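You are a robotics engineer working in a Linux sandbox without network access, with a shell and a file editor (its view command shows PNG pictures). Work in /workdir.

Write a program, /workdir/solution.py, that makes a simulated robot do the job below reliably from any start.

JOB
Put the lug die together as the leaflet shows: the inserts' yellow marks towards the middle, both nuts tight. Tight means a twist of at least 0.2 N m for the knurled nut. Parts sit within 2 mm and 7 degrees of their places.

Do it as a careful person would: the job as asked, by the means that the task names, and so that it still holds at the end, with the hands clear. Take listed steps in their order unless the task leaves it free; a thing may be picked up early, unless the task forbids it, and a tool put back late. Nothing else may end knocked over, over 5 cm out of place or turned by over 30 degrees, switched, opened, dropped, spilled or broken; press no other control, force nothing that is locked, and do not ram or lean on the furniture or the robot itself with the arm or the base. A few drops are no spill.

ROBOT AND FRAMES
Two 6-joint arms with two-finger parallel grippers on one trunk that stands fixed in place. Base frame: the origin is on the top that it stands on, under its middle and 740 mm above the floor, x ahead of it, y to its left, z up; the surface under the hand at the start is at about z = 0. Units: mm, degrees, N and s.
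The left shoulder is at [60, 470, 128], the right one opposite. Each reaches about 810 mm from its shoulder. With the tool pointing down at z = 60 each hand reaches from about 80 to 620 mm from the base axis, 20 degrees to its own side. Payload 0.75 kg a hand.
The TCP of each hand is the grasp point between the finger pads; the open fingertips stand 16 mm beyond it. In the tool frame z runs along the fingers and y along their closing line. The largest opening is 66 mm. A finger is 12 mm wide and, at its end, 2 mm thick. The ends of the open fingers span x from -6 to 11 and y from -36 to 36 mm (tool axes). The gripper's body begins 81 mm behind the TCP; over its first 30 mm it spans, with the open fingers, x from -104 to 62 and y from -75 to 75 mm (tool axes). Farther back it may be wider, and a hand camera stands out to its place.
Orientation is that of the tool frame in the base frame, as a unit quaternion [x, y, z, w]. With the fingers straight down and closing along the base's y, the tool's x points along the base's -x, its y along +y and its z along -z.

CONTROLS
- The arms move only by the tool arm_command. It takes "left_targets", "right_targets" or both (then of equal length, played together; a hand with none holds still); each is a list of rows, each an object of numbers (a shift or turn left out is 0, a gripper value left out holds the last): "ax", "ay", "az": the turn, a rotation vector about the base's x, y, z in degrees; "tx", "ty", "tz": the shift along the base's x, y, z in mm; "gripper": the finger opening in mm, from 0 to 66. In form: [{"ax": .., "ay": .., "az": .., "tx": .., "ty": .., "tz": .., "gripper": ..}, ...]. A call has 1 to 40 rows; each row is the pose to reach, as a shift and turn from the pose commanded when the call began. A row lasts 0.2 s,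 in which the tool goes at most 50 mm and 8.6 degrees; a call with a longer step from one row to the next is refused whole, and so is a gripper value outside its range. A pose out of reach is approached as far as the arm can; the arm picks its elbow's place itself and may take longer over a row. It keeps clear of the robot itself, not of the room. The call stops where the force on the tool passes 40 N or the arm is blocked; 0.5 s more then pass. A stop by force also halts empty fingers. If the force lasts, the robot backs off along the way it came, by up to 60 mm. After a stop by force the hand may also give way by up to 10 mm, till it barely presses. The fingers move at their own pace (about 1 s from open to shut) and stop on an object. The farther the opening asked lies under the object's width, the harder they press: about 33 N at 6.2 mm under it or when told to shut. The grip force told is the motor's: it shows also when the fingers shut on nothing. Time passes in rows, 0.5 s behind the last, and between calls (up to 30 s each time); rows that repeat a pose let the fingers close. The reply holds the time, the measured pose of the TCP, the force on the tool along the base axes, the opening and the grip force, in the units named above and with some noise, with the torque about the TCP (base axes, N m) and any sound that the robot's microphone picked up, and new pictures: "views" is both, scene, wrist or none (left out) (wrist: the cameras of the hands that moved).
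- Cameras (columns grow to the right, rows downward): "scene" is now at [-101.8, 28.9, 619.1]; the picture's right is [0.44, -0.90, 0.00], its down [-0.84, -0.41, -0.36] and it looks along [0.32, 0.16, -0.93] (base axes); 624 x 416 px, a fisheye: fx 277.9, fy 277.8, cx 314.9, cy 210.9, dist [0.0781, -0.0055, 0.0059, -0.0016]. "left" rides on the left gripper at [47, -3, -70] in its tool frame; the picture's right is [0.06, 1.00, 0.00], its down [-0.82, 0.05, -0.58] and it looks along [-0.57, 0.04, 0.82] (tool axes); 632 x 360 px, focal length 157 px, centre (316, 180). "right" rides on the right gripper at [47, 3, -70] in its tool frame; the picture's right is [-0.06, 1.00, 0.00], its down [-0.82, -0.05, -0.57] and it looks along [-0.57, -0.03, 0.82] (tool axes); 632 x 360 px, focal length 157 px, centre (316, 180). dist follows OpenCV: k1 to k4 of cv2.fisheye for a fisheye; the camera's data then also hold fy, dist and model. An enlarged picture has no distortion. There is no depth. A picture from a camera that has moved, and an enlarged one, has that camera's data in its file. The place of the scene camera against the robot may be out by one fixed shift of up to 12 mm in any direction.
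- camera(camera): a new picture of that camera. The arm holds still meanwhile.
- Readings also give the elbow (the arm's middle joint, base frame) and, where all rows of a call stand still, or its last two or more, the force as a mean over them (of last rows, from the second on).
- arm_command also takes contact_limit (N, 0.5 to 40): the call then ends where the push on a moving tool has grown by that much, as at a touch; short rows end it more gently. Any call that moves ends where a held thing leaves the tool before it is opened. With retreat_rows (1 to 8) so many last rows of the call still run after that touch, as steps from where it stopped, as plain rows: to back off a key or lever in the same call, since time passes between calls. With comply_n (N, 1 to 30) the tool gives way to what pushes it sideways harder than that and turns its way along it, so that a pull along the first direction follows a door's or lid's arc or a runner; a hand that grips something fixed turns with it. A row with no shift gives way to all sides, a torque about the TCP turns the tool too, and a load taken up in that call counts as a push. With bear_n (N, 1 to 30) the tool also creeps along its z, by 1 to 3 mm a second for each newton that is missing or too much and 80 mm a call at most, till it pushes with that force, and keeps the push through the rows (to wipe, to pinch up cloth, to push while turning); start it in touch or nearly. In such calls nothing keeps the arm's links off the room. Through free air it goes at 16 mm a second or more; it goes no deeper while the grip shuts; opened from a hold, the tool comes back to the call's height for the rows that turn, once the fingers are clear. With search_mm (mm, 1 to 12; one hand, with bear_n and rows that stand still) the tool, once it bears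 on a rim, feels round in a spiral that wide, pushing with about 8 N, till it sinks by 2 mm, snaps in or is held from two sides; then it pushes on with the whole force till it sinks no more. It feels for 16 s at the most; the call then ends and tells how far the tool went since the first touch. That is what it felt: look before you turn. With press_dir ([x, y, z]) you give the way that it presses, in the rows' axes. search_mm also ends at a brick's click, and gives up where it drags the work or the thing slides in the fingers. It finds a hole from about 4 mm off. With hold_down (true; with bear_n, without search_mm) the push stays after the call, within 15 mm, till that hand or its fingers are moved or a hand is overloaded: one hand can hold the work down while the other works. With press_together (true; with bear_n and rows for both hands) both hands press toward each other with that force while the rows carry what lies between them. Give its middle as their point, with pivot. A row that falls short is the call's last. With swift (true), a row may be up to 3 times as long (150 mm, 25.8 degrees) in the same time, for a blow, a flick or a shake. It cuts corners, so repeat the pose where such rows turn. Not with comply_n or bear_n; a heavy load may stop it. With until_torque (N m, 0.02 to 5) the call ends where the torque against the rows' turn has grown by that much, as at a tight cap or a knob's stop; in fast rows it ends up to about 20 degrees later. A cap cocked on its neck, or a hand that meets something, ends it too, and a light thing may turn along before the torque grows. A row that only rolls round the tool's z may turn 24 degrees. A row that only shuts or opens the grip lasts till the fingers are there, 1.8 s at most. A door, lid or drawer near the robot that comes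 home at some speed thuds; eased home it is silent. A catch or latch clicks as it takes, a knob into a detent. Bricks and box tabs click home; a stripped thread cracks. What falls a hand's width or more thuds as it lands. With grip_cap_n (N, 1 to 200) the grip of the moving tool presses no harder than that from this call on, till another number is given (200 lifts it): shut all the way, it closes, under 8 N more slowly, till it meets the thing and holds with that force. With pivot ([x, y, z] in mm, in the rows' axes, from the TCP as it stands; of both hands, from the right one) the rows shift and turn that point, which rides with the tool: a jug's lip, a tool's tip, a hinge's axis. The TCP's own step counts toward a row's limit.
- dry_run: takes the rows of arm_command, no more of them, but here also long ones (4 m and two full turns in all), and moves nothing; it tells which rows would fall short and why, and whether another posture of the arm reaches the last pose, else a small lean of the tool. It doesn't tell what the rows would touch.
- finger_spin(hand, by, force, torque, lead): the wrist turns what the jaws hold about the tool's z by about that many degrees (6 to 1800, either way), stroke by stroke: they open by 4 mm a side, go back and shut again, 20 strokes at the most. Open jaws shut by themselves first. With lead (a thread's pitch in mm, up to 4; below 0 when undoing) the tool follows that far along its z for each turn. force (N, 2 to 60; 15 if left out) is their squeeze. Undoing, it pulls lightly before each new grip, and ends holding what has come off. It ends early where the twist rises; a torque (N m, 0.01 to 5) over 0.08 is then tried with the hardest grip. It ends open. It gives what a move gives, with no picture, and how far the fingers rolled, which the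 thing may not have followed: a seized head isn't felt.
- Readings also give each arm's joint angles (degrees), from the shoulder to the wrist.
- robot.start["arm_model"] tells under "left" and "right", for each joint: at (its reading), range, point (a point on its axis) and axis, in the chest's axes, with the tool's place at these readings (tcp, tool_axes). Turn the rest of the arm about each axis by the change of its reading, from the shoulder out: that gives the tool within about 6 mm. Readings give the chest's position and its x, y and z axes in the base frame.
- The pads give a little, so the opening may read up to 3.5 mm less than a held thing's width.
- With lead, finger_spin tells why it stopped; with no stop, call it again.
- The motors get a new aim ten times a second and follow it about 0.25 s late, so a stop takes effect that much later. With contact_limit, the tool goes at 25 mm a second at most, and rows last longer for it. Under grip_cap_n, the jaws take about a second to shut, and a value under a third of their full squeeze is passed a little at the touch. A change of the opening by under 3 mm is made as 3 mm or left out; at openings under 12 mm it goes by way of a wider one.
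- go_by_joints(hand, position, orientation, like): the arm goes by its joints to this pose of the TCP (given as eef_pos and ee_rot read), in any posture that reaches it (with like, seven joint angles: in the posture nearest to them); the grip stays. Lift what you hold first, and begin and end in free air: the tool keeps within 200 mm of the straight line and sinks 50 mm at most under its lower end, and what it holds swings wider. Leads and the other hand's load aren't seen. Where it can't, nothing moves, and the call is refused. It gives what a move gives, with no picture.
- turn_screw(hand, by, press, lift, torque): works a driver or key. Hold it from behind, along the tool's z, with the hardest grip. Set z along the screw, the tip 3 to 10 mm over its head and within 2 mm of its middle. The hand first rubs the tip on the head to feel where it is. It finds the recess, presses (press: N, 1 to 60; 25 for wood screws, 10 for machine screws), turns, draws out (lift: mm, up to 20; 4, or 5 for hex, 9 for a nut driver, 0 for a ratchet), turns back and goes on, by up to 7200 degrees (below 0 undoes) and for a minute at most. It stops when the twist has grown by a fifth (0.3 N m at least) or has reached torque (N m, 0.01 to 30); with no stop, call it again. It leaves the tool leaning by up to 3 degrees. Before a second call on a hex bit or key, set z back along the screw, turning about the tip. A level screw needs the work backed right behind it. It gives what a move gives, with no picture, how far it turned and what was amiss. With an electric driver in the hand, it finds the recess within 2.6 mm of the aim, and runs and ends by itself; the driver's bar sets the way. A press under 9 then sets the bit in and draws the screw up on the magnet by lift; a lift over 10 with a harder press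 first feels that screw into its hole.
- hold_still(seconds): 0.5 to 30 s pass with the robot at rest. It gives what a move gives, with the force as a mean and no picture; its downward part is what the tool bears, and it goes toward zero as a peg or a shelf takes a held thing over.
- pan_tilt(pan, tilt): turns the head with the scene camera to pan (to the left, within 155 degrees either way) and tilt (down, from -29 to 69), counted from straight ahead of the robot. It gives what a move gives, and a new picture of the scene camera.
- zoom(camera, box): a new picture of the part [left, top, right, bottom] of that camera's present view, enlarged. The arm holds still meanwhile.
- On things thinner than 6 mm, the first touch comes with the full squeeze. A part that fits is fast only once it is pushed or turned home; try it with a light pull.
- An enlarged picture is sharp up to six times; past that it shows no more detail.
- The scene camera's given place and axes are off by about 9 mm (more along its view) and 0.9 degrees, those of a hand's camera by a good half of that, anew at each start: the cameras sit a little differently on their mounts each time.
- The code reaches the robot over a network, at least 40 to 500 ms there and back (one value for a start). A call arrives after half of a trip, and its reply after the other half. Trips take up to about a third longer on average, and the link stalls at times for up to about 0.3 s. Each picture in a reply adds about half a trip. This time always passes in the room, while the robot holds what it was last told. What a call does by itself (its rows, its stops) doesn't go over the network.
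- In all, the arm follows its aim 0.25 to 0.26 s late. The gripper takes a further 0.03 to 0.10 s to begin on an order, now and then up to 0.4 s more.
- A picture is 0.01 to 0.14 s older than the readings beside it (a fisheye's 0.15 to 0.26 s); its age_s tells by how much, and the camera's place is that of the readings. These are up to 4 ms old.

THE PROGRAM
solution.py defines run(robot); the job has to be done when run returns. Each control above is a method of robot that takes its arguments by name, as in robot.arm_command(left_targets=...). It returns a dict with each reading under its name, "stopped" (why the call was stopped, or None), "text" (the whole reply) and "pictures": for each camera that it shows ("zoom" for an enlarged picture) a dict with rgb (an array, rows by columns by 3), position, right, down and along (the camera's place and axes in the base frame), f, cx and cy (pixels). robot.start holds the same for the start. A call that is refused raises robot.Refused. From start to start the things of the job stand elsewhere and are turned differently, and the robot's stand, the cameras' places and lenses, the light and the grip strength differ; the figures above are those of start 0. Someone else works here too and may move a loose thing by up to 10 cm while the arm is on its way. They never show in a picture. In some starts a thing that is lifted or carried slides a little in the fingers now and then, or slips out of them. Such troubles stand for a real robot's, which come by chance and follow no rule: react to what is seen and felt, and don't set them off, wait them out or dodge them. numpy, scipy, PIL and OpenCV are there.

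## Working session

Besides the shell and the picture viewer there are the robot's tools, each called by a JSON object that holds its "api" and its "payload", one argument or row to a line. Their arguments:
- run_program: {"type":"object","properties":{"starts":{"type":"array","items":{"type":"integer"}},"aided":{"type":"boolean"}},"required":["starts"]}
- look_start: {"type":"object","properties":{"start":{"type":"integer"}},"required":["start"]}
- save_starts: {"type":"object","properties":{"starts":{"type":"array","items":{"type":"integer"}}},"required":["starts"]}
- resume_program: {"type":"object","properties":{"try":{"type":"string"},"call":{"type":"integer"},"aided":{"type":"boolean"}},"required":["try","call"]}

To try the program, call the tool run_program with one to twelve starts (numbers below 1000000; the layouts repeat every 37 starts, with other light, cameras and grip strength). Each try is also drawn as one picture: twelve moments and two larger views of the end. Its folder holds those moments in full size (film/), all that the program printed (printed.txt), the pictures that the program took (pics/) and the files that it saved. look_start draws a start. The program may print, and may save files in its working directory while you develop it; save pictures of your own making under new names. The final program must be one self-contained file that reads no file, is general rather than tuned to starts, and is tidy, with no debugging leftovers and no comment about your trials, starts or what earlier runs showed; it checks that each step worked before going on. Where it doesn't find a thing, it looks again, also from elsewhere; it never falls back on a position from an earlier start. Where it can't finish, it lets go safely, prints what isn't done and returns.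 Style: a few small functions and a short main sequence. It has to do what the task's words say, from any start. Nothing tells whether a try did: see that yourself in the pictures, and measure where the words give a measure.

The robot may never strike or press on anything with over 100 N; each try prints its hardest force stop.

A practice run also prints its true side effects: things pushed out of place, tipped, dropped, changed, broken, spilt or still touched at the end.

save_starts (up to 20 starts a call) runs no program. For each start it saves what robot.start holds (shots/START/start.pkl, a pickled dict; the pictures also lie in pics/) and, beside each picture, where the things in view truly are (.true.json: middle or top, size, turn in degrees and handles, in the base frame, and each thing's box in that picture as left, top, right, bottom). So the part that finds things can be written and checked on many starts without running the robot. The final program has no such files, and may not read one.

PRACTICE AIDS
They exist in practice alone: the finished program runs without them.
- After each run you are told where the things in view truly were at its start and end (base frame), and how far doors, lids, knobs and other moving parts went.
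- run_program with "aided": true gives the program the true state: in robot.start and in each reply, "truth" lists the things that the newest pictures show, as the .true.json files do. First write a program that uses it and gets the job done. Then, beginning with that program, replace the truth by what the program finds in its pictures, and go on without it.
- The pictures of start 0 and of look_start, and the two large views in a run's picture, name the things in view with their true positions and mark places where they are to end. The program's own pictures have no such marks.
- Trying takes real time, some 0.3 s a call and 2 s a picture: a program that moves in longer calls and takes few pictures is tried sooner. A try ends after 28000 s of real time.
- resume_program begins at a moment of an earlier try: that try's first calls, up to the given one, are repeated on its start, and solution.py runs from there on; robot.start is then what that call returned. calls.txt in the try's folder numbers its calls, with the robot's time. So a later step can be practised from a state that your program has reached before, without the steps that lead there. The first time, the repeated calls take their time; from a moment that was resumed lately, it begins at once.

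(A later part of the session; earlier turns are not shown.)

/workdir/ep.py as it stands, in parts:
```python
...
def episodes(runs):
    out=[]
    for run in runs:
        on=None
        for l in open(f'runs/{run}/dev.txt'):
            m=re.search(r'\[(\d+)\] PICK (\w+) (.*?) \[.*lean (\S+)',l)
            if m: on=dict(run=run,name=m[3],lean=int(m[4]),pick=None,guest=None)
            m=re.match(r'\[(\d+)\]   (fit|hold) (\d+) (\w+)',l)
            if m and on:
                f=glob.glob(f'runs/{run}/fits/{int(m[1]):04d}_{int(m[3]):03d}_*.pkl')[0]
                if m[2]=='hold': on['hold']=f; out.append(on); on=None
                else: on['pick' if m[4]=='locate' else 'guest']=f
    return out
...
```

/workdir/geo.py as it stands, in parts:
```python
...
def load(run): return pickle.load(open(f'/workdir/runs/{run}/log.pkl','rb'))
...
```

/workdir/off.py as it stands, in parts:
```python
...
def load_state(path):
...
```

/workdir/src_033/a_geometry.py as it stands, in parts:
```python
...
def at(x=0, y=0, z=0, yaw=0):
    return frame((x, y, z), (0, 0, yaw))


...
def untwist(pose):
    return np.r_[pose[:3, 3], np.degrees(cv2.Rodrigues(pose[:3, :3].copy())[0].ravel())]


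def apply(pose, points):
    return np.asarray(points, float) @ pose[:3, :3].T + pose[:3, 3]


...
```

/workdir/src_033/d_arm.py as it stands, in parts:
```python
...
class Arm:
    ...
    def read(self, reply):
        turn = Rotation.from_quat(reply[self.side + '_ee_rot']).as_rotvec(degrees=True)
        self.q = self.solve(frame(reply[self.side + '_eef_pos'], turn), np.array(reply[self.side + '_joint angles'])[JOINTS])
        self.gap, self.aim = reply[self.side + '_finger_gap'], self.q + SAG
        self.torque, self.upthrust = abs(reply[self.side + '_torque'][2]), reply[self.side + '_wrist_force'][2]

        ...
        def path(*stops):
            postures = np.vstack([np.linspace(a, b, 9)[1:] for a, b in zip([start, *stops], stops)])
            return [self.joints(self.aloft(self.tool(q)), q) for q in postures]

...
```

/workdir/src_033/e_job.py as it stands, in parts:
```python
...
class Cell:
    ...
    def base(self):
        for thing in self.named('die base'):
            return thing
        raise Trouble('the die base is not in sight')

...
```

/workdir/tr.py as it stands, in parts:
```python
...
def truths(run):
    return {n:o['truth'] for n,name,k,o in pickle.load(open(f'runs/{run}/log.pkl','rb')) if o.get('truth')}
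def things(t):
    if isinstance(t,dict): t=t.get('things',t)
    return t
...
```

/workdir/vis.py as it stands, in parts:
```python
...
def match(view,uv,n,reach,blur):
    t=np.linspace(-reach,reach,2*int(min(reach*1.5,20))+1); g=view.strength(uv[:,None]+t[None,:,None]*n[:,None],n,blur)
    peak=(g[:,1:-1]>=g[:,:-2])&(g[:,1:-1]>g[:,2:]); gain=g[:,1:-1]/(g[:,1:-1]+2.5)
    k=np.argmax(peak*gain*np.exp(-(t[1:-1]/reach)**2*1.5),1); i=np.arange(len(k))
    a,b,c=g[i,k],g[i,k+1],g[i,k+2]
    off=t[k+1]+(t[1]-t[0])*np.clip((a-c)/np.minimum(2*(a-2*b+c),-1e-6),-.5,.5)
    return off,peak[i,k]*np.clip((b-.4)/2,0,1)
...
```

```bash
cd /workdir && cat > ny.py <<'EOF'
from tr import *
run,a,b=sys.argv[1],int(sys.argv[2]),int(sys.argv[3]); names=sys.argv[4:]
last=None; B=None
ev={}
for l in open(f'runs/{run}/dev.txt'):
    m=re.match(r'\[(\d+)\] +(sink \S+|rub \S+|hold|grip \S+|PUT.*?\]|PICK \w+ \w+|TROUBLE.*)',l)
    if m: ev.setdefault(int(m[1]),[]).append(m[2][:40])
for n,nm,k,o in pickle.load(open(f'runs/{run}/log.pkl','rb')):
    th=things(o.get('truth',[]))
    for t in th:
        if t['name']=='die base': B=at(*t['centre'][:2],0,t['yaw'])
    if not a<=n<=b: continue
    P=[]
    for t in th:
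        if any(x in t['name'] for x in names):
            p=apply(inv(B),t['centre'])
            if abs(p[0])<95 and abs(p[1])<45 and p[2]<100: P.append((t['name'].split()[-1][:3] if 'pin' in t['name'] else t['name'][:3],*p.round().astype(int).tolist(),int(t['tilt'])))
    P.sort()
    if n in ev and (P!=last or not ev[n][0].startswith(('rub','sink'))): print(n,*ev[n],' '.join('%s(%d,%d,%d t%d)'%p for p in P) if P!=last else ''); last=P
EOF
grep -h "STEP 1[012] " runs/033_start{50,53,55,75,51}/dev.txt | cut -c1-40 | tr '\n' ' '; echo; python3 ny.py 033_start50 690 900 runner insert | head -40
```

```text
[678] ===== STEP 10 runner block real 12 [718] ===== STEP 11 insert real 1325 rob [612] ===== STEP 10 runner block real 11 [653] ===== STEP 11 insert real 1209 rob [714] ===== STEP 12 insert real 1420 rob [560] ===== STEP 10 runner block real 10 [596] ===== STEP 11 insert real 1147 rob [1007] ===== STEP 12 insert real 3463 ro [696] ===== STEP 10 runner block real 12 [735] ===== STEP 11 insert real 1333 rob [781] ===== STEP 12 insert real 1477 rob [624] ===== STEP 10 runner block real 11 [664] ===== STEP 11 insert real 1184 rob [732] ===== STEP 12 insert real 1507 rob 
690 sink -0.66 
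691 grip 0 
692 PUT runner block [ 0.  0. 58.] 
696 hold run(4,1,88 t1)
714 sink 0.39 run(3,0,67 t0)
715 grip 51.0 
718 PICK left insert 
731 grip 0 
732 PUT insert [-26.5   0.   58. ] 
736 hold cav(27,-1,99 t1) run(3,0,67 t0)
748 sink 17.50 cav(30,0,83 t2) run(4,0,68 t7)
749 rub 2 cav(26,0,83 t1) run(3,0,67 t0)
767 sink 17.28 cav(28,1,83 t1) run(4,0,67 t2)
768 rub 3 cav(28,1,83 t1) run(3,0,67 t0)
771 sink 16.68 cav(29,1,83 t1) run(4,0,67 t1)
772 rub 3 cav(26,0,83 t2) run(3,0,67 t0)
784 sink 16.28 cav(29,1,82 t2) run(4,0,68 t3)
789 hold run(4,0,67 t0)
817 sink 17.07 cav(24,-1,83 t1) run(4,0,67 t0)
818 rub 2 cav(27,2,83 t1) run(4,0,67 t1)
837 sink 16.38 cav(26,0,82 t3) run(6,0,67 t3)
838 rub 3 cav(27,-1,82 t3) run(7,0,67 t2)
840 sink 16.48 cav(27,-1,82 t3) run(7,0,67 t3)
841 rub 3 cav(25,-2,82 t4) run(6,0,68 t4)
855 sink 15.95 cav(28,2,82 t5) run(6,1,68 t5)
860 hold run(5,0,67 t0)
875 sink 17.55 cav(26,0,83 t1) run(5,0,67 t1)
876 rub 2 cav(23,0,83 t0) run(5,0,67 t0)
888 sink 17.39 cav(27,1,83 t1) run(4,0,67 t0)
889 rub 3 cav(24,2,83 t0) run(4,0,67 t0)
```

```bash
cd /workdir && cat > nz.py <<'EOF'
from tr import *
step,name=int(sys.argv[1]),sys.argv[2]
for run in sorted(os.path.basename(r) for p in sys.argv[3:] for r in glob.glob('runs/'+p)):
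    txt=open(f'runs/{run}/dev.txt').read()
    if f'STEP {step+1} ' not in txt: continue
    part=txt[txt.index(f'STEP {step} '):txt.index(f'STEP {step+1} ')]
    n=int(re.findall(r'\[(\d+)\] CHECK',part)[-1])+1
    T=truths(run); th=things(T[max(k for k in T if k<=n)])
    b=[t for m in sorted(T) if m<=n for t in things(T[m]) if t['name']=='die base'][-1]
    cell=load_state(f'runs/{run}/state{step+1:02d}.pkl')[0]
    yaw=b['yaw']; mine=untwist(cell.base.pose)[5]
    if abs((yaw-mine+180)%360-180)>90: yaw+=180
    B=at(*b['centre'][:2],0,yaw)
    p=[apply(inv(B),t['centre']).round(1) for t in th if t['name']==name and norm(apply(inv(B),t['centre'])[:2])<70]
    g=lambda pat:(re.findall(pat,part) or [''])[-1]
    a=part[:part.rindex('CHECK')]
    print(run[4:],g(r'PICK (\w)'),g(r'lean (\S+)'),'turn',g(r'turn (\S+)'),'true',*p,'| hold',g(r'hold \d+ (met.*\])'),'| guide',(re.findall(r'locate_guest met (\S+) n \d+ f \d+ (\[\s*\S+\s+\S+)',a) or [''])[-1],'| seen',g(r'locate_guest met (\S+) n \d+ f \d+ (\[\s*\S+\s+\S+\s+\S+)'))
EOF
python3 nz.py 10 "runner block" '031_*' '033_*' | tr -s ' ' | tr -d "'" | cut -c1-210
```

```text
start37 l 15 turn 180 true [-0.3 -1. 67. ] | hold met 0.92 best 0.93 [-0.31 -0.19 -0.2 -0.33 -0.06 0.34] | guide (0.64, [ 0.15 -0.) | seen (0.90, [ 0.44 -0.12 0.79)
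start38 l 0 turn 180 true [-1. 0.1 67. ] | hold met 0.90 best 0.91 [-0.08 0.09 -0.01 -0.2 0.31 0.2 ] | guide (0.42, [0.4 0.11) | seen (0.84, [ 0.37 0.02 0.79)
start39 l 15 turn 180 true [-1. 0. 67.] | hold met 0.93 best 0.93 [ 0.49 0.13 0.04 -0.23 -0.02 0.56] | guide (0.62, [ 0.02 0.03) | seen (0.83, [ 0.32 -0.06 0.72)
start40 l 0 turn 180 true [ 0.9 -1.1 67. ] | hold met 0.88 best 0.89 [ 0.32 -0.12 -0.35 0.14 0.38 -0.02] | guide (0.63, [ 0.08 -0.1) | seen (0.86, [ 0.5 -0.11 1.18)
start42 l 0 turn 180 true [-0. 0. 67.] | hold met 0.90 best 0.91 [ 0.01 -0.08 0.07 0.11 -0.08 -0.02] | guide (0.70, [ 0.13 0.08) | seen (0.86, [ 0.53 0.02 1.14)
start43 l -15 turn 0 true [-2.2 0.3 67. ] | hold met 0.56 best 0.96 SLID [ 0.85 -0.01 -3.76 -0.01 -3.04 0.11] | guide (0.62, [-0.01 -0.12) | seen (0.93, [-0.11 0.32 0.5)
start44 l -30 turn 180 true [-0. 0. 67.] | hold met 0.97 best 0.97 [ 0.06 -0.24 -0.51 -0.02 -0.25 -0.05] | guide (0.64, [-0.1 0.07) | seen (0.94, [-0.03 -0.16 -0.16)
start45 l 0 turn 180 true [-1. 0.1 67. ] | hold met 0.90 best 0.90 [ 0.03 -0.12 -0.3 -0.03 -0.03 -0.01] | guide (0.52, [ 0.01 0.1) | seen (0.84, [ 0.41 -0.05 1.03)
start46 l 0 turn 180 true [-1. 0.1 67. ] | hold met 0.93 best 0.93 [ 0.12 -0.01 -0.2 -0.26 0.46 0.58] | guide (0.67, [ 0.02 0.12) | seen (0.83, [-0.23 0.15 0.85)
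start49 l 0 turn 180 true [-1.3 0.6 67. ] | hold met 0.92 best 0.92 [ 0.13 0.06 -0.41 -0.05 -0.35 -0.04] | guide (0.76, [-0.01 -0.02) | seen (0.83, [ 0.32 0.03 0.89)
start56 r 0 turn 0 true [ 0. -1. 67.] | hold met 0.92 best 0.92 [ 0.41 0.14 -0.51 -0.2 0.56 0.18] | guide (0.74, [-0.02 -0.07) | seen (0.87, [-0.57 -0.17 0.78)
start41 l 0 turn 180 true [ 0. 0. 67.] | hold met 0.90 best 0.91 [ 0.1 0.24 -1.48 0.01 0.22 -0.03] | guide (0.74, [ 0.02 -0.03) | seen (0.84, [ 0.3 -0.01 0.7)
start48 l 0 turn 180 true [-1. -0.1 67. ] | hold met 0.93 best 0.93 [0.3 0.07 0.04 0.1 0.38 0.01] | guide (0.76, [ 0.04 -0.03) | seen (0.82, [ 0.53 -0.22 1.08)
start50 l 15 turn 180 true [-3.1 -0.4 67. ] | hold met 0.92 best 0.92 [ 0.81 -0.01 -0.11 0.29 0.44 -0.51] | guide (0.58, [-0. 0.02) | seen (0.88, [-1.81 0.09 0.47)
start51 l 15 turn 180 true [ 0. -1. 67.] | hold met 0.92 best 0.92 [ 0.18 0.01 -0.23 0.29 0.22 -0.24] | guide (0.67, [0.01 0.01) | seen (0.86, [-0.04 -0.18 0.04)
start52 l 15 turn 180 true [-3.1 -0.4 67. ] | hold met 0.92 best 0.92 [ 0.11 -0. 0.11 -0.2 0.05 0.25] | guide (0.86, [-2.66 0.32) | seen (0.85, [-2.32 0.69 -0.76)
start53 l 0 turn 180 true [ 0. 1. 67.] | hold met 0.88 best 0.88 [ 0.7 0.01 -0.37 -0.27 0.1 0.71] | guide (0.68, [ 0.04 -0.13) | seen (0.85, [ 0.38 -0.05 1.11)
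start54 l 0 turn 180 true [-1. 0. 67.] | hold met 0.91 best 0.92 [ 0.62 0.11 0.07 0.22 0.18 -0.25] | guide (0.69, [0.05 0.) | seen (0.83, [ 0.36 0.05 0.93)
start55 r 30 turn 0 true [ 1. -0.2 67. ] | hold met 0.90 best 0.90 [ 0.02 -0.21 0.02 -0.02 0.07 0.04] | guide (0.57, [ 0.07 -0.09) | seen (0.88, [ 1.22 -0.14 0.34)
start75 l 15 turn 180 true [-1. 0.1 67. ] | hold met 0.91 best 0.91 [ 0.14 0.18 0.11 0.28 -0.03 -0.2 ] | guide (0.71, [ 0.08 -0.05) | seen (0.82, [-0.13 -0.01 0.11)
start81 l -30 turn 180 true [-0. 0. 67.] | hold met 0.98 best 0.98 [-0.36 -0.11 -0.4 -0.05 -0.04 -0.09] | guide (0.65, [ 0.1 0.09) | seen (0.95, [ 0.04 0.11 0.69)
start82 l 0 turn 180 true [ 0. 0. 67.] | hold met 0.89 best 0.90 [-0.14 0.01 -0.13 -0.08 0.01 0.11] | guide (0.58, [ 0.06 0.18) | seen (0.87, [ 0.46 -0.21 1.14)
start84 l 15 turn 180 true [-2. -0.1 67. ] | hold met 0.90 best 0.91 [ 0.15 -0.14 0.27 -0.27 -0.3 0.28] | guide (0.61, [-0.05 0.08) | seen (0.89, [-0.44 0.08 1.14)
```

```bash
cd /workdir && ls && wc -l src/*.py && cat src/e_job.py
```

```text
__pycache__
an1.py
an2.py
an3.py
an4.py
an5.py
an6.py
an7.py
baseT.pkl
bias.py
bias2.py
cal.pkl
cs.py
dev.py
ed.py
ep.py
fd.py
fr.py
fz.py
geo.py
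hl.py
hp.py
hp2.py
hs.py
hv.py
hz.py
id1.py
id2.py
k1.py
k2.py
k3.py
kin.py
m1.py
m2.py
m3.py
m4.py
m5.py
m6.py
m7.py
mk.sh
mm.py
mont.py
nu.py
nv.py
nw.py
nx.py
ny.py
nz.py
o1.pkl
o1.py
o2.py
o3.py
o4.py
o5.py
o_a.txt
o_b.txt
off.py
pics
pl1.py
plot.py
rb.py
runs
s1.py
s2.py
s3.py
s4.py
s5.py
shots
sl.py
so.py
solution.py
src
src_023
src_024
src_028
src_031
src_033
start0
t1.py
t2.py
t3.py
t4.py
tr.py
v
vis.py
w1.py
w2.py
w3.py
wg.py
x1.py
x2.py
x3.py
x4.py
x5.py
x6.py
  189 src/a_geometry.py
   96 src/b_parts.py
  258 src/c_vision.py
  289 src/d_arm.py
  518 src/e_job.py
  128 src/z_dev.py
 1478 total
# ---------------------------------------------------------------- the job

STUD_TIP, STUD_SHOULDER = 86, 65
THREAD_START, NUT_SEATED = 75, 67   # heights of a nut's underside
PITCH, TIGHT = 1.25, .2             # mm a turn; N m beyond the wrist's friction


@dataclass
class Seat:
    name: str
    place: np.ndarray     # in the base's frame
    ledges: tuple         # heights of the part's underside at which it can catch on the die, highest first
    guide: 'Seat' = None  # the seat of the part that has the holes for it
    drop: float = 0       # from how far over its place it is let go; nought: when it rests
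    part: Thing = None

    @property
    def gates(self):
        return np.array(self.ledges) - self.place[2, 3]

    @property
    def rubs(self):
        """How widely it may be rubbed about where it catches: freely on the studs, little among loose parts."""
        return () if self.drop else (2, 3, 3) if self.guide else (4, 6, 8) * 3


def leaflet_steps():
    ejector = Seat('ejector plate', at(z=BASE_TOP), (51,))
    holder = Seat('holder plate', at(z=51), (STUD_TIP, STUD_SHOULDER))
    runner = Seat('runner block', at(z=51 + POCKET), (65,), holder)
    inserts = [Seat('insert', at(yaw=yaw) @ at(-26.5, 0, 51 + POCKET), (74,), holder) for yaw in HALF_TURN]
    return [*[Seat('rail', at(63 * s, 0, BASE_TOP), (STUD_TIP, STUD_SHOULDER)) for s in BOTH], ejector,
            *[Seat('ejector pin', at(x, y, 20), (27,), ejector, 2) for x, y in PIN_PLACES],
            *[Seat('spring', at(40.5 * s, 0, 27), (51,), drop=16) for s in BOTH], holder, runner, *inserts,
            Seat('sprue cone', at(z=64), (74,), runner, 2),
            *[Seat('core pin', insert.place @ at(0, 4.4, 4), (71,), insert, 2) for insert in inserts],
            *[Seat('washer', at(63 * s, 0, 65), (STUD_TIP,), drop=11) for s in BOTH],
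            *[Seat('nut', at(63 * s, 0, THREAD_START), (STUD_TIP,)) for s in BOTH]]


LOOSE = (10, 10, 1.2, .3, .3, 5)
AWKWARD = 20   # the cost beyond which a pose is no good for fine work


class Cell:
    """The robot and what it knows of the table."""

    def __init__(self, robot):
        self.robot, self.arms = robot, [Arm(robot, side) for side in ('left', 'right')]
        self.things, self.head_error, self.out = [], None, list(self.arms)
        self.standing = [shape.points() for shape in ROBOT]

    @property
    def fixtures(self):
        return np.vstack(self.standing)

    def named(self, name):
        stock = [guest for thing in self.things if thing.name in STOCK for guest in thing.guests]
        return [thing for thing in self.things + stock if thing.name == name]

    @property
    def base(self):
        for thing in self.named('die base'):
            return thing
        raise Trouble('the die base is not in sight')

    def obstacles(self, near, but=None):
        points = [apply(part.pose, part.kind.shape.points()) for thing in self.things
                  for part in [thing, *thing.guests] if part is not but]
        points = np.vstack([self.fixtures, *points])
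        return points[norm(points[:, :2] - near[:2, 3], axis=1) < 260]

    def park(self, keep=None):
        for arm in self.out:
            if arm is not keep:
                arm.travel(at(330, 450 * arm.sign, 260) @ DOWN, self.fixtures)
        self.out = [keep] if keep else []

    def look_round(self):
        """The leaflet and the things on the mat; the head turns for another look while any are missing."""
        die = next((thing for thing in self.named('die base') if thing.guests), None)
        taken = [part.name for part in ([die, *die.guests] if die else []) + [arm.load[0] for arm in self.arms if arm.load]]
        wanted, maps = {name: kind.count - taken.count(name) for name, kind in KINDS.items() if kind.face}, []
        for pan in (0, 12, -12):
            with suppress(Trouble):
                view = photograph_table(self.robot, pan)
                if self.head_error is None:
                    self.head_error = head_camera_error(view, read_table(view, wanted)[1])
                view.pose = self.head_error @ view.pose
                maps.append(read_table(view, wanted, die))
                if len(maps[-1][1]) == sum(wanted.values()) + bool(die):
                    break
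        if not maps:
            raise Trouble('the leaflet or the die is not in sight')
        return max(maps, key=lambda found: len(found[1]))

    def survey(self):
        self.park()
        leaflet, things = self.look_round()
        for k, thing in enumerate(things):
            for known in self.named(thing.name) if thing.name in STOCK else ():
                known.place, things[k] = thing.place, known
        self.things = things
        self.standing = [shape.points() for shape in ROBOT + [
            LEAFLET.moved(leaflet), WALL.moved(at(leaflet[0, 3] + BEHIND_LEAFLET)), WALL.moved(at(300, LEFT_WALL, 0, 90))]]

    def vantages(self, arm, point, distance):
        """Poses of the empty hand from which its camera sees the point."""
        points = self.obstacles(at(*point))
        poses = [at(*point, yaw) @ frame(turn=lean) @ DOWN @ frame((5, 0, -distance))
                 for yaw in range(0, 360, 30) for lean in ((0, 0, 0), (28, 0, 0), (-28, 0, 0), (0, 28, 0), (0, -28, 0))]
        return [pose for pose in poses if min(arm.slack(pose), arm.slack(raised(pose, 30))) > 10
                and arm.body(66).distance(apply(inv(pose), points)) > 22]

    def calibrate(self, arm):
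        """Fits the arm's errors to views of one large part from well spread postures."""
        self.park(arm)
        for thing in self.things:
            points, poses = self.obstacles(thing.pose), self.vantages(arm, thing.pose[:3, 3] + (0, 0, 30), 125)
            if len(poses) > 15:
                break
        insights = [arm.insight(arm.joints(pose)) for pose in poses]
        known, sightings, misses = np.diag(1 / ERROR_DOUBT ** 2), [], 0
        while len(sightings) < 8 and misses < 4 and poses:
            first = not sightings
            k = np.argmax([arm.body(66).distance(apply(inv(pose), points)) - 100 * pose[2, 2] for pose in poses] if first
                          else [np.linalg.slogdet(known + insight)[1] for insight in insights])
            arm.travel(raised(poses.pop(k), 30 * first), self.fixtures, gripper=66)
            insight, reach = insights.pop(k), (45, 35, 25)[min(2, len(sightings))]
            view = arm.look(apply(thing.pose, thing.shape.points()), reach * .5)
            pose, met = view.find(thing.shape, thing.pose, (15, 15, 15, 4, 4, 6), reach, .8)
            misses = 0 if met > .7 else misses + 1
            if not misses:
                known += insight
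                sightings.append((arm.q, inv(view.pose) @ pose))
                arm.learn(sightings, thing.pose)
        if len(sightings) < 8 or arm.misfit(arm.error, sightings, thing.pose).std() > 2.5:
            arm.error = np.zeros(15)
            raise Trouble(f'the {arm.side} arm cannot be calibrated')

    # ------------------------------------------------------------ choosing how to take hold

    def best_turn(self, arm, part, pose, grasp, points, mass):
        """The cost and pose of the best of the part's equal turns for handling it there."""
        body, options = PALM + fingers(opening(part.kind)), [(np.inf, pose)]
        for turn in part.kind.turns:
            tool = pose @ at(yaw=turn) @ grasp
            slack = min(arm.slack(tool), arm.slack(raised(tool, hover(part.kind))))
            if slack > 0:
                above = points[points[:, 2] > apply(tool, (PAD, 0, TIP))[2] - 1]
                room, q = body.distance(apply(inv(tool), above)), arm.joints(tool)
                if room > .3:
                    stretch, strain = max(0, norm(arm.stretch(raised(tool, 40))) - 520), max(0, arm.strain(q, mass) - EASY)
                    cost = (14 / min(room, 12) + 20 / min(slack + 2, 30) + stretch ** 2 / 250 + 25 * strain ** 2
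                            + abs(q[5]) / 300)
                    options.append((cost, pose @ at(yaw=turn)))
        return min(options, key=lambda option: option[0])

    def plan(self, part, pose):
        """The best (cost, arm, grasp, part's turned pose) for moving the part to pose."""
        here, there = self.obstacles(part.pose, part), self.obstacles(pose, part)
        best = (np.inf, None, None, None)
        for (lean, grasp), arm in product(grasps(part), self.arms):
            if abs(lean) / 5 + 3 < best[0]:
                cost, source = self.best_turn(arm, part, part.pose, grasp, here, part.kind.mass / 2)
                more = self.best_turn(arm, part, pose, grasp, there, part.kind.mass)[0] if cost < best[0] else np.inf
                if more < AWKWARD and cost + more + abs(lean) / 5 < best[0]:
                    best = cost + more + abs(lean) / 5, arm, grasp, source
        return best

    def free_spots(self, part, onward=None):
        """Poses for the part on the mat between the arms, from which it can be brought to onward."""
        taken = np.zeros((1200, 1200), 'u1')
        for points in [apply(thing.pose, thing.shape.points()) for thing in self.things if thing is not part] + self.standing:
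            hull = cv2.convexHull((points[:, :2] + 600).astype('i4'))
            cv2.polylines(cv2.fillConvexPoly(taken, hull, 1), [hull], True, 1, 24)
        outline = part.kind.shape.points()
        places = sorted(product(range(70, 400, 15), range(-240, 241, 15)), key=lambda xy: np.hypot(xy[0] - 60, abs(xy[1]) + 470))
        for (x, y), yaw in product(places, (0,) if part.kind.turns is ROUND else (0, 90, 30, 120, 60, 150)):
            spot = at(x, y, 0, yaw)
            columns, rows, _ = (apply(spot, outline) + 600).astype(int).T
            if not taken[rows, columns].any() and (onward is None or self.plan(Thing(part.name, spot), onward)[1]):
                yield spot

    # ------------------------------------------------------------ looking

    def locate(self, arm, thing, near=None):
        """Looks at a thing on the mat (near: only round this point); gives its pose and the view."""
        points = apply(thing.pose, thing.shape.points())
        if near is not None:
            shown = apply(thing.pose, arm.sight(arm.q).visible(thing.shape, thing.pose)[0])
            order = np.argsort(norm(shown - near, axis=1))
            points = shown[order[:max(250, len(order) // 2)]] if len(shown) else points
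        fits = []
        for reach, yaws, enough in ((5, (0,), .55), (20, range(-9, 10, 3), .42)):
            view = arm.look(points, reach + 2)
            fits.append((*view.fit(thing.shape, thing.pose, LOOSE, reach, yaws), view))
            pose, met, view = max(fits, key=lambda fit: fit[1])
            if met > enough:
                thing.place = level(pose)
                return pose, view
        raise Trouble(f'the {thing.name} is not where it was')

    def locate_guest(self, view, host_pose, part, sigma):
        """Refines where a part sits in its host, in a view of the host."""
        others = sum((g.kind.shape.moved(g.place) for g in part.host.guests if g is not part), part.host.kind.shape)
        blockers, view.blockers = view.blockers, view.blockers + [(others, host_pose)]
        pose, met = view.fit(part.kind.shape, host_pose @ part.place, sigma)
        view.blockers = blockers
        return inv(host_pose) @ pose, met

    def check_hold(self, arm):
        """Looks at how the part lies in the fingers, allowing for it to have slid or swung."""
        part, held = arm.load
        if not arm.grips(part):
            raise Trouble(f'the {part.name} has slipped out')
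        tool, pads = arm.tool(), at(PAD, 0, TIP - 4)
        view = arm.look(apply(tool @ held, part.kind.shape.points()), 6)
        view.blockers = [(fingers(part.kind.width + 1.5, .4), tool)]
        fits = []
        for slide, swing in product((0, 2, 4, 6, 9, -2, -4), (0, 4, -4, 9, -9)):
            guess = tool @ pads @ frame(turn=(0, swing, 0)) @ inv(pads) @ held @ at(z=-slide)
            sigma = (1, .7, 1, .3, 2, .4) if slide or swing else (1, .7, .4, .3, 1, .4)
            pose, met = view.fit(part.kind.shape, guess, sigma)
            aside = norm(untwist(inv(guess) @ pose)[:2])
            fits.append((met - .08 * bool(slide or swing) - .008 * (abs(slide) + abs(swing)) - .03 * aside ** 2, pose))
        arm.load = part, inv(tool) @ max(fits, key=lambda fit: fit[0])[1]

    # ------------------------------------------------------------ handling

    def pick(self, arm, part, grasp, source):
        self.park(arm)
        kind, turn = part.kind, inv(part.pose) @ source
        arm.travel(raised(source @ grasp, hover(kind)), self.fixtures, gripper=opening(kind))
        pose, view = self.locate(arm, part.host or part, part.pose[:3, 3] if part.host else None)
        if part.host:
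            pose = pose @ self.locate_guest(view, pose, part, (.4, .4, .2, .4, .4, 1))[0]
        goal = pose @ turn @ grasp
        arm.move(raised(goal, hover(kind) - 6))
        if arm.sink(goal) > 4:
            raise Trouble(f'the fingers do not get round the {part.name}')
        arm.grip(0)
        if not arm.grips(part):
            raise Trouble(f'the {part.name} was not gripped')
        x, _, z = apply(inv(arm.tool()), pose[:3, 3])
        lean = untwist(inv(arm.tool()) @ goal)[4]
        held = frame(turn=(0, lean, 0)) @ inv(grasp)
        held[:3, 3] = x, 0, z
        (part.host.guests if part.host else self.things).remove(part)
        arm.load = part, held
        if arm.strain(arm.q, arm.mass) > STRAINED:
            return arm.heave()
        arm.lift(hover(kind))

    def viewpoint(self, arm, goal, seat):
        """A tool pose over the die from which enough of it shows past the held part."""
        base, points = self.base, self.obstacles(goal)
        poses = [raised(goal, seat.gates[0] + 14)]
        high = raised(poses[0], STUD_TIP - seat.ledges[0])
        poses += [frame(goal[:3, :2] @ shift * (1, 1, 0)) @ high
                  for shift in ((-35, 0), (0, 60), (0, -60), (-70, 0), (0, 90), (0, -90))]
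        poses = poses[:1] + [pose for pose in poses[1:]
                             if arm.slack(pose) > 0 and arm.strain(arm.joints(pose), arm.mass) < STRAINED
                             and arm.body().distance(apply(inv(pose), points)) > 6]
        counts = [len(arm.sight(arm.joints(pose)).visible(base.shape, base.pose)[0]) for pose in poses]
        return next(pose for pose, count in zip(poses, counts) if count >= min(250, .8 * max(counts)))

    def aim_at(self, arm, seat, turn):
        """Looks at the held part and the die; gives the tool's pose with the part in its seat."""
        arm.travel(self.viewpoint(arm, self.base.pose @ seat.place @ turn @ inv(arm.load[1]), seat), self.fixtures)
        self.check_hold(arm)
        pose, view = self.locate(arm, self.base, apply(self.base.pose, seat.place[:3, 3]))
        place = seat.place
        if seat.guide:
            guide = seat.guide.part
            guide.place = level(self.locate_guest(view, pose, guide, (.4, .4, .05, .05, .05, .5))[0], guide.place[2, 3])
            place = guide.place @ inv(seat.guide.place) @ place
        return pose @ place @ turn @ inv(arm.load[1])

    def put_in(self, arm, seat, turn):
        part = seat.part = arm.load[0]
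        for offset in (0, 0), (0, 0), (1, 0), (-1, 0), (0, .8), (0, -.8), (1.8, 0), (-1.8, 0):
            goal = self.aim_at(arm, seat, turn) @ at(*offset)
            arm.move(raised(goal, max(seat.gates[0] + 12, arm.miss(goal)[2])))
            part.host, part.place = self.base, seat.place
            if work_in(arm, goal, seat):
                self.base.guests.append(part)
                return let_go(arm)
            arm.move(raised(goal, seat.gates[0] + 14))
        raise Trouble(f'the {seat.name} does not go in')

    def shows_seated(self, arm, seat):
        pose, view = self.locate(arm, self.base, apply(self.base.pose, seat.place[:3, 3]))
        place, met = self.locate_guest(view, pose, seat.part, (1, 1, 1, 1, 1, 2))
        off = between(seat.place, place)
        return met > .47 and norm(off[:3]) < 2.6 and norm(off[3:5]) < 6

    def is_seated(self, seat):
        """Looks whether the part is in its seat: from where the hand is, and in doubt from elsewhere."""
        if self.out and self.shows_seated(self.out[0], seat):
            return True
        point = apply(self.base.pose, seat.place[:3, 3])
        arm, poses = max(((arm, self.vantages(arm, point, 85)) for arm in self.arms), key=lambda pair: len(pair[1]))
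        self.park(arm)
        for pose in poses[::len(poses) // 4 + 1]:
            arm.travel(pose, self.fixtures, gripper=66)
            if self.shows_seated(arm, seat):
                return True
        return False

    def put_down(self, arm, onward=None):
        """Sets the held part on the mat, where it can be picked up again."""
        part, held = arm.load
        for spot in self.free_spots(part, onward):
            cost, pose = self.best_turn(arm, part, spot, inv(held), self.obstacles(spot), arm.mass)
            if cost < AWKWARD:
                goal = pose @ inv(held)
                arm.travel(raised(goal, hover(part.kind)), self.fixtures)
                arm.sink(goal, -9, (2,))
                part.host, part.place = None, level(arm.tool() @ held)
                self.things.append(part)
                return let_go(arm)
        raise Trouble(f'there is no place to set the {part.name} down')

    def fetch(self, name, pose):
        """Picks up the part that is easiest to bring to pose, if need be by way of the mat; gives the arm."""
        parts = sorted(self.named(name), key=lambda part: norm(part.pose[:3, 3] - pose[:3, 3]))
        if not parts:
            raise Trouble(f'no {name} is in sight')
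        (_, arm, *how), part = min(((self.plan(part, pose), part) for part in parts[:2]), key=lambda pair: pair[0][0])
        for spot in () if arm else self.free_spots(part, pose):
            _, arm, *how = self.plan(part, spot)
            if arm:
                break
        if not arm:
            raise Trouble(f'the {name} cannot be brought to the die')
        self.pick(arm, part, *how)
        return arm

    def bring(self, seat):
        pose = self.base.pose @ raised(seat.place, seat.drop)
        for _ in range(3):
            arm = next((arm for arm in self.arms if arm.load), None) or self.fetch(seat.name, pose)
            self.park(arm)
            part, held = arm.load
            cost, target = self.best_turn(arm, part, pose, inv(held), self.obstacles(pose), arm.mass)
            if cost < AWKWARD + 10:
                return self.put_in(arm, seat, inv(pose) @ target)
            self.put_down(arm, pose)
        raise Trouble(f'the {seat.name} cannot be brought to the die')

    def fill(self, seat):
        if seat.part not in self.base.guests:
            self.bring(seat)
        if not self.is_seated(seat):
            self.base.guests.remove(seat.part)
            raise Trouble(f'the {seat.name} has not stayed in its place')

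    # ------------------------------------------------------------ tightening

    def free_arc(self, arm, nut, grip):
        """The longest run of the last joint's angles at which the open hand round the nut touches nothing."""
        if norm(arm.stretch(raised(grip, 50))) > 600 or arm.elbow_room(arm.joints(raised(grip, 50))) < 0:
            return []
        q, points, hand = arm.joints(grip), self.obstacles(grip, nut), arm.body(opening(nut.kind))
        arcs = groupby(range(-160 * arm.sign, 161 * arm.sign, 10 * arm.sign),
                       lambda angle: hand.distance(apply(inv(arm.tool(np.r_[q[:5], angle])), points)) > 4)
        return max((list(arc)[::-1] for free, arc in arcs if free), key=len, default=[])

    def tighten(self, seat):
        """Takes the arm that has most room to the nut, runs it down, and looks that it is down."""
        nut, over = seat.part, at(*seat.place[:2, 3], NUT_SEATED + 13.5) @ DOWN @ at(z=-TIP)
        arcs = {arm: self.free_arc(arm, nut, self.base.pose @ over) for arm in self.arms}
        arm = max(arcs, key=lambda arm: min(len(arcs[arm]), 25) * 20 - norm(arm.stretch(nut.pose @ DOWN)))
        if len(arcs[arm]) < 5:
            raise Trouble('there is no room to turn the nut')
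        first, *_, last = arcs[arm]
        self.park(arm)
        arm.travel(raised(rolled(arm, self.base.pose @ over, first), 46), self.fixtures, gripper=opening(nut.kind))
        grip = rolled(arm, self.locate(arm, self.base, nut.pose[:3, 3])[0] @ over, first)
        arm.move(raised(grip, 36))
        run_down(arm, nut, grip, first, last)
        arm.lift(46)
        nut.place = seat.place = level(seat.place, NUT_SEATED)
        if not self.is_seated(seat):
            raise Trouble('the nut is not down on its washer')

    # ------------------------------------------------------------ troubles

    def recover(self):
        """Lifts the hands clear, notes what has slipped out of them, and maps the table anew."""
        for arm in self.out:
            if arm.load:
                arm.grip(0)
                part = arm.load[0]
                if not arm.grips(part):
                    arm.load = None
                    if part.host:
                        part.host.guests.append(part)  # it may have dropped into the holes that it was over
            if not arm.load:
                arm.grip(min(66, arm.gap + 10))
            arm.lift(40)
        self.survey()

    def attempt(self, step, *details):
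        for tries_left in (4, 3, 2, 1, 0):
            try:
                if tries_left < 4:
                    self.recover()
                return step(*details)
            except Exception:
                if not tries_left:
                    raise

    def leave(self):
        """Sets down what is still held and takes the hands clear."""
        for arm in self.arms:
            if arm.load:
                self.put_down(arm)
        self.park()


def opening(kind):
    return min(66., max(13., kind.width + 10.))


def hover(kind):
    """How far the hand rises from a grip for the fingertips to be well over the part."""
    return kind.shape.points()[:, 2].max() - kind.tips + 24


def grasps(part):
    """The ways to hold a part, as (lean about the closing line, tool pose in the part's frame)."""
    for lean, spin in product((0, 15, -15, 30, -30), HALF_TURN if part.kind.turns is ONE_WAY else ONE_WAY):
        lift = 5.5 * abs(np.sin(np.radians(lean))) * (part.kind.tips > 0)
        yield lean, at(z=part.kind.tips + lift, yaw=spin) @ frame(turn=(0, lean, 0)) @ DOWN @ at(-PAD, 0, -TIP)


def work_in(arm, goal, seat):
    """Lowers the load into its seat, rubbing it about where it is held up; tells whether it has got home."""
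    home = min(seat.gates[0] - 3.5, seat.drop + 4.5) if seat.drop else 3.5
    for radius in (*seat.rubs, 0):
        height = arm.sink(goal, seat.drop or -6, seat.gates)
        if height < home or not radius:
            return height < home
        arm.rub(radius)


def let_go(arm):
    """Opens the fingers and lifts them clear."""
    kind, arm.load = arm.load[0].kind, None
    arm.grip(opening(kind))
    arm.lift(hover(kind))


def rolled(arm, pose, angle):
    """The pose turned about its z so that the last joint stands at this angle."""
    return arm.tool(np.r_[arm.joints(pose)[:5], angle])


def centre(arm, goal, within):
    for _ in range(3):
        if norm(arm.miss(goal)) > within:
            arm.move(goal)


def wring(arm):
    """Turns the gripped nut on in a few short steps, ending before the pads roll off it; gives the top torque."""
    start, torques = arm.tool()[:2, 3], []
    while len(torques) < 4 and norm(arm.tool()[:2, 3] - start) < 1.8:
        arm.roll(arm.q[5] - 4 * arm.sign)
        torques.append(arm.torque)
    return max(torques)


def run_down(arm, nut, seated_grip, first, last):
    """Strokes from the wrist angle first to last, until the nut has taken the twist in two grips running."""
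    friction, twists, bears = [.05], [0], False
    arm.sink(raised(seated_grip, nut.place[2, 3] - NUT_SEATED))
    for _ in range(3500 // abs(last - first) + 8):
        grip = raised(seated_grip, nut.place[2, 3] - NUT_SEATED)
        centre(arm, grip, 1.2)
        arm.grip(0)
        if not arm.grips(nut):
            raise Trouble('the nut was not gripped')
        arm.nudge((0, 0, -4))
        if bears:
            twists.append(wring(arm) - np.median(friction))
            bears = twists[-1] > TIGHT / 2
        else:
            bears = arm.roll(last, 9, until_torque=.12)
            friction += [] if bears else [arm.torque]
            nut.place = level(nut.place, max(NUT_SEATED, nut.place[2, 3] - PITCH * abs(arm.q[5] - first) / 360))
        arm.nudge((0, 0, 4))
        arm.grip(opening(nut.kind))
        if min(twists[-2:]) > TIGHT:
            return
        centre(arm, rolled(arm, grip, arm.q[5]), 3.5)
        arm.roll(first)
    raise Trouble('the nut does not get tight')


def run(robot):
    cell, seats = Cell(robot), leaflet_steps()
    steps = [('find the parts', cell.survey),
             *[(f'calibrate the {arm.side} arm', cell.calibrate, arm) for arm in cell.arms],
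             *[(f'put in the {seat.name}', cell.fill, seat) for seat in seats],
             *[('tighten the nut', cell.tighten, seat) for seat in seats[-2:]]]
    try:
        while steps:
            cell.attempt(*steps[0][1:])
            steps.pop(0)
    except Exception as trouble:
        print(f'Stopped: {trouble}. Not done:', '; '.join(step[0] for step in steps))
    try:
        cell.attempt(cell.leave)
    except Exception as trouble:
        print(f'The hands are not clear: {trouble}')
```

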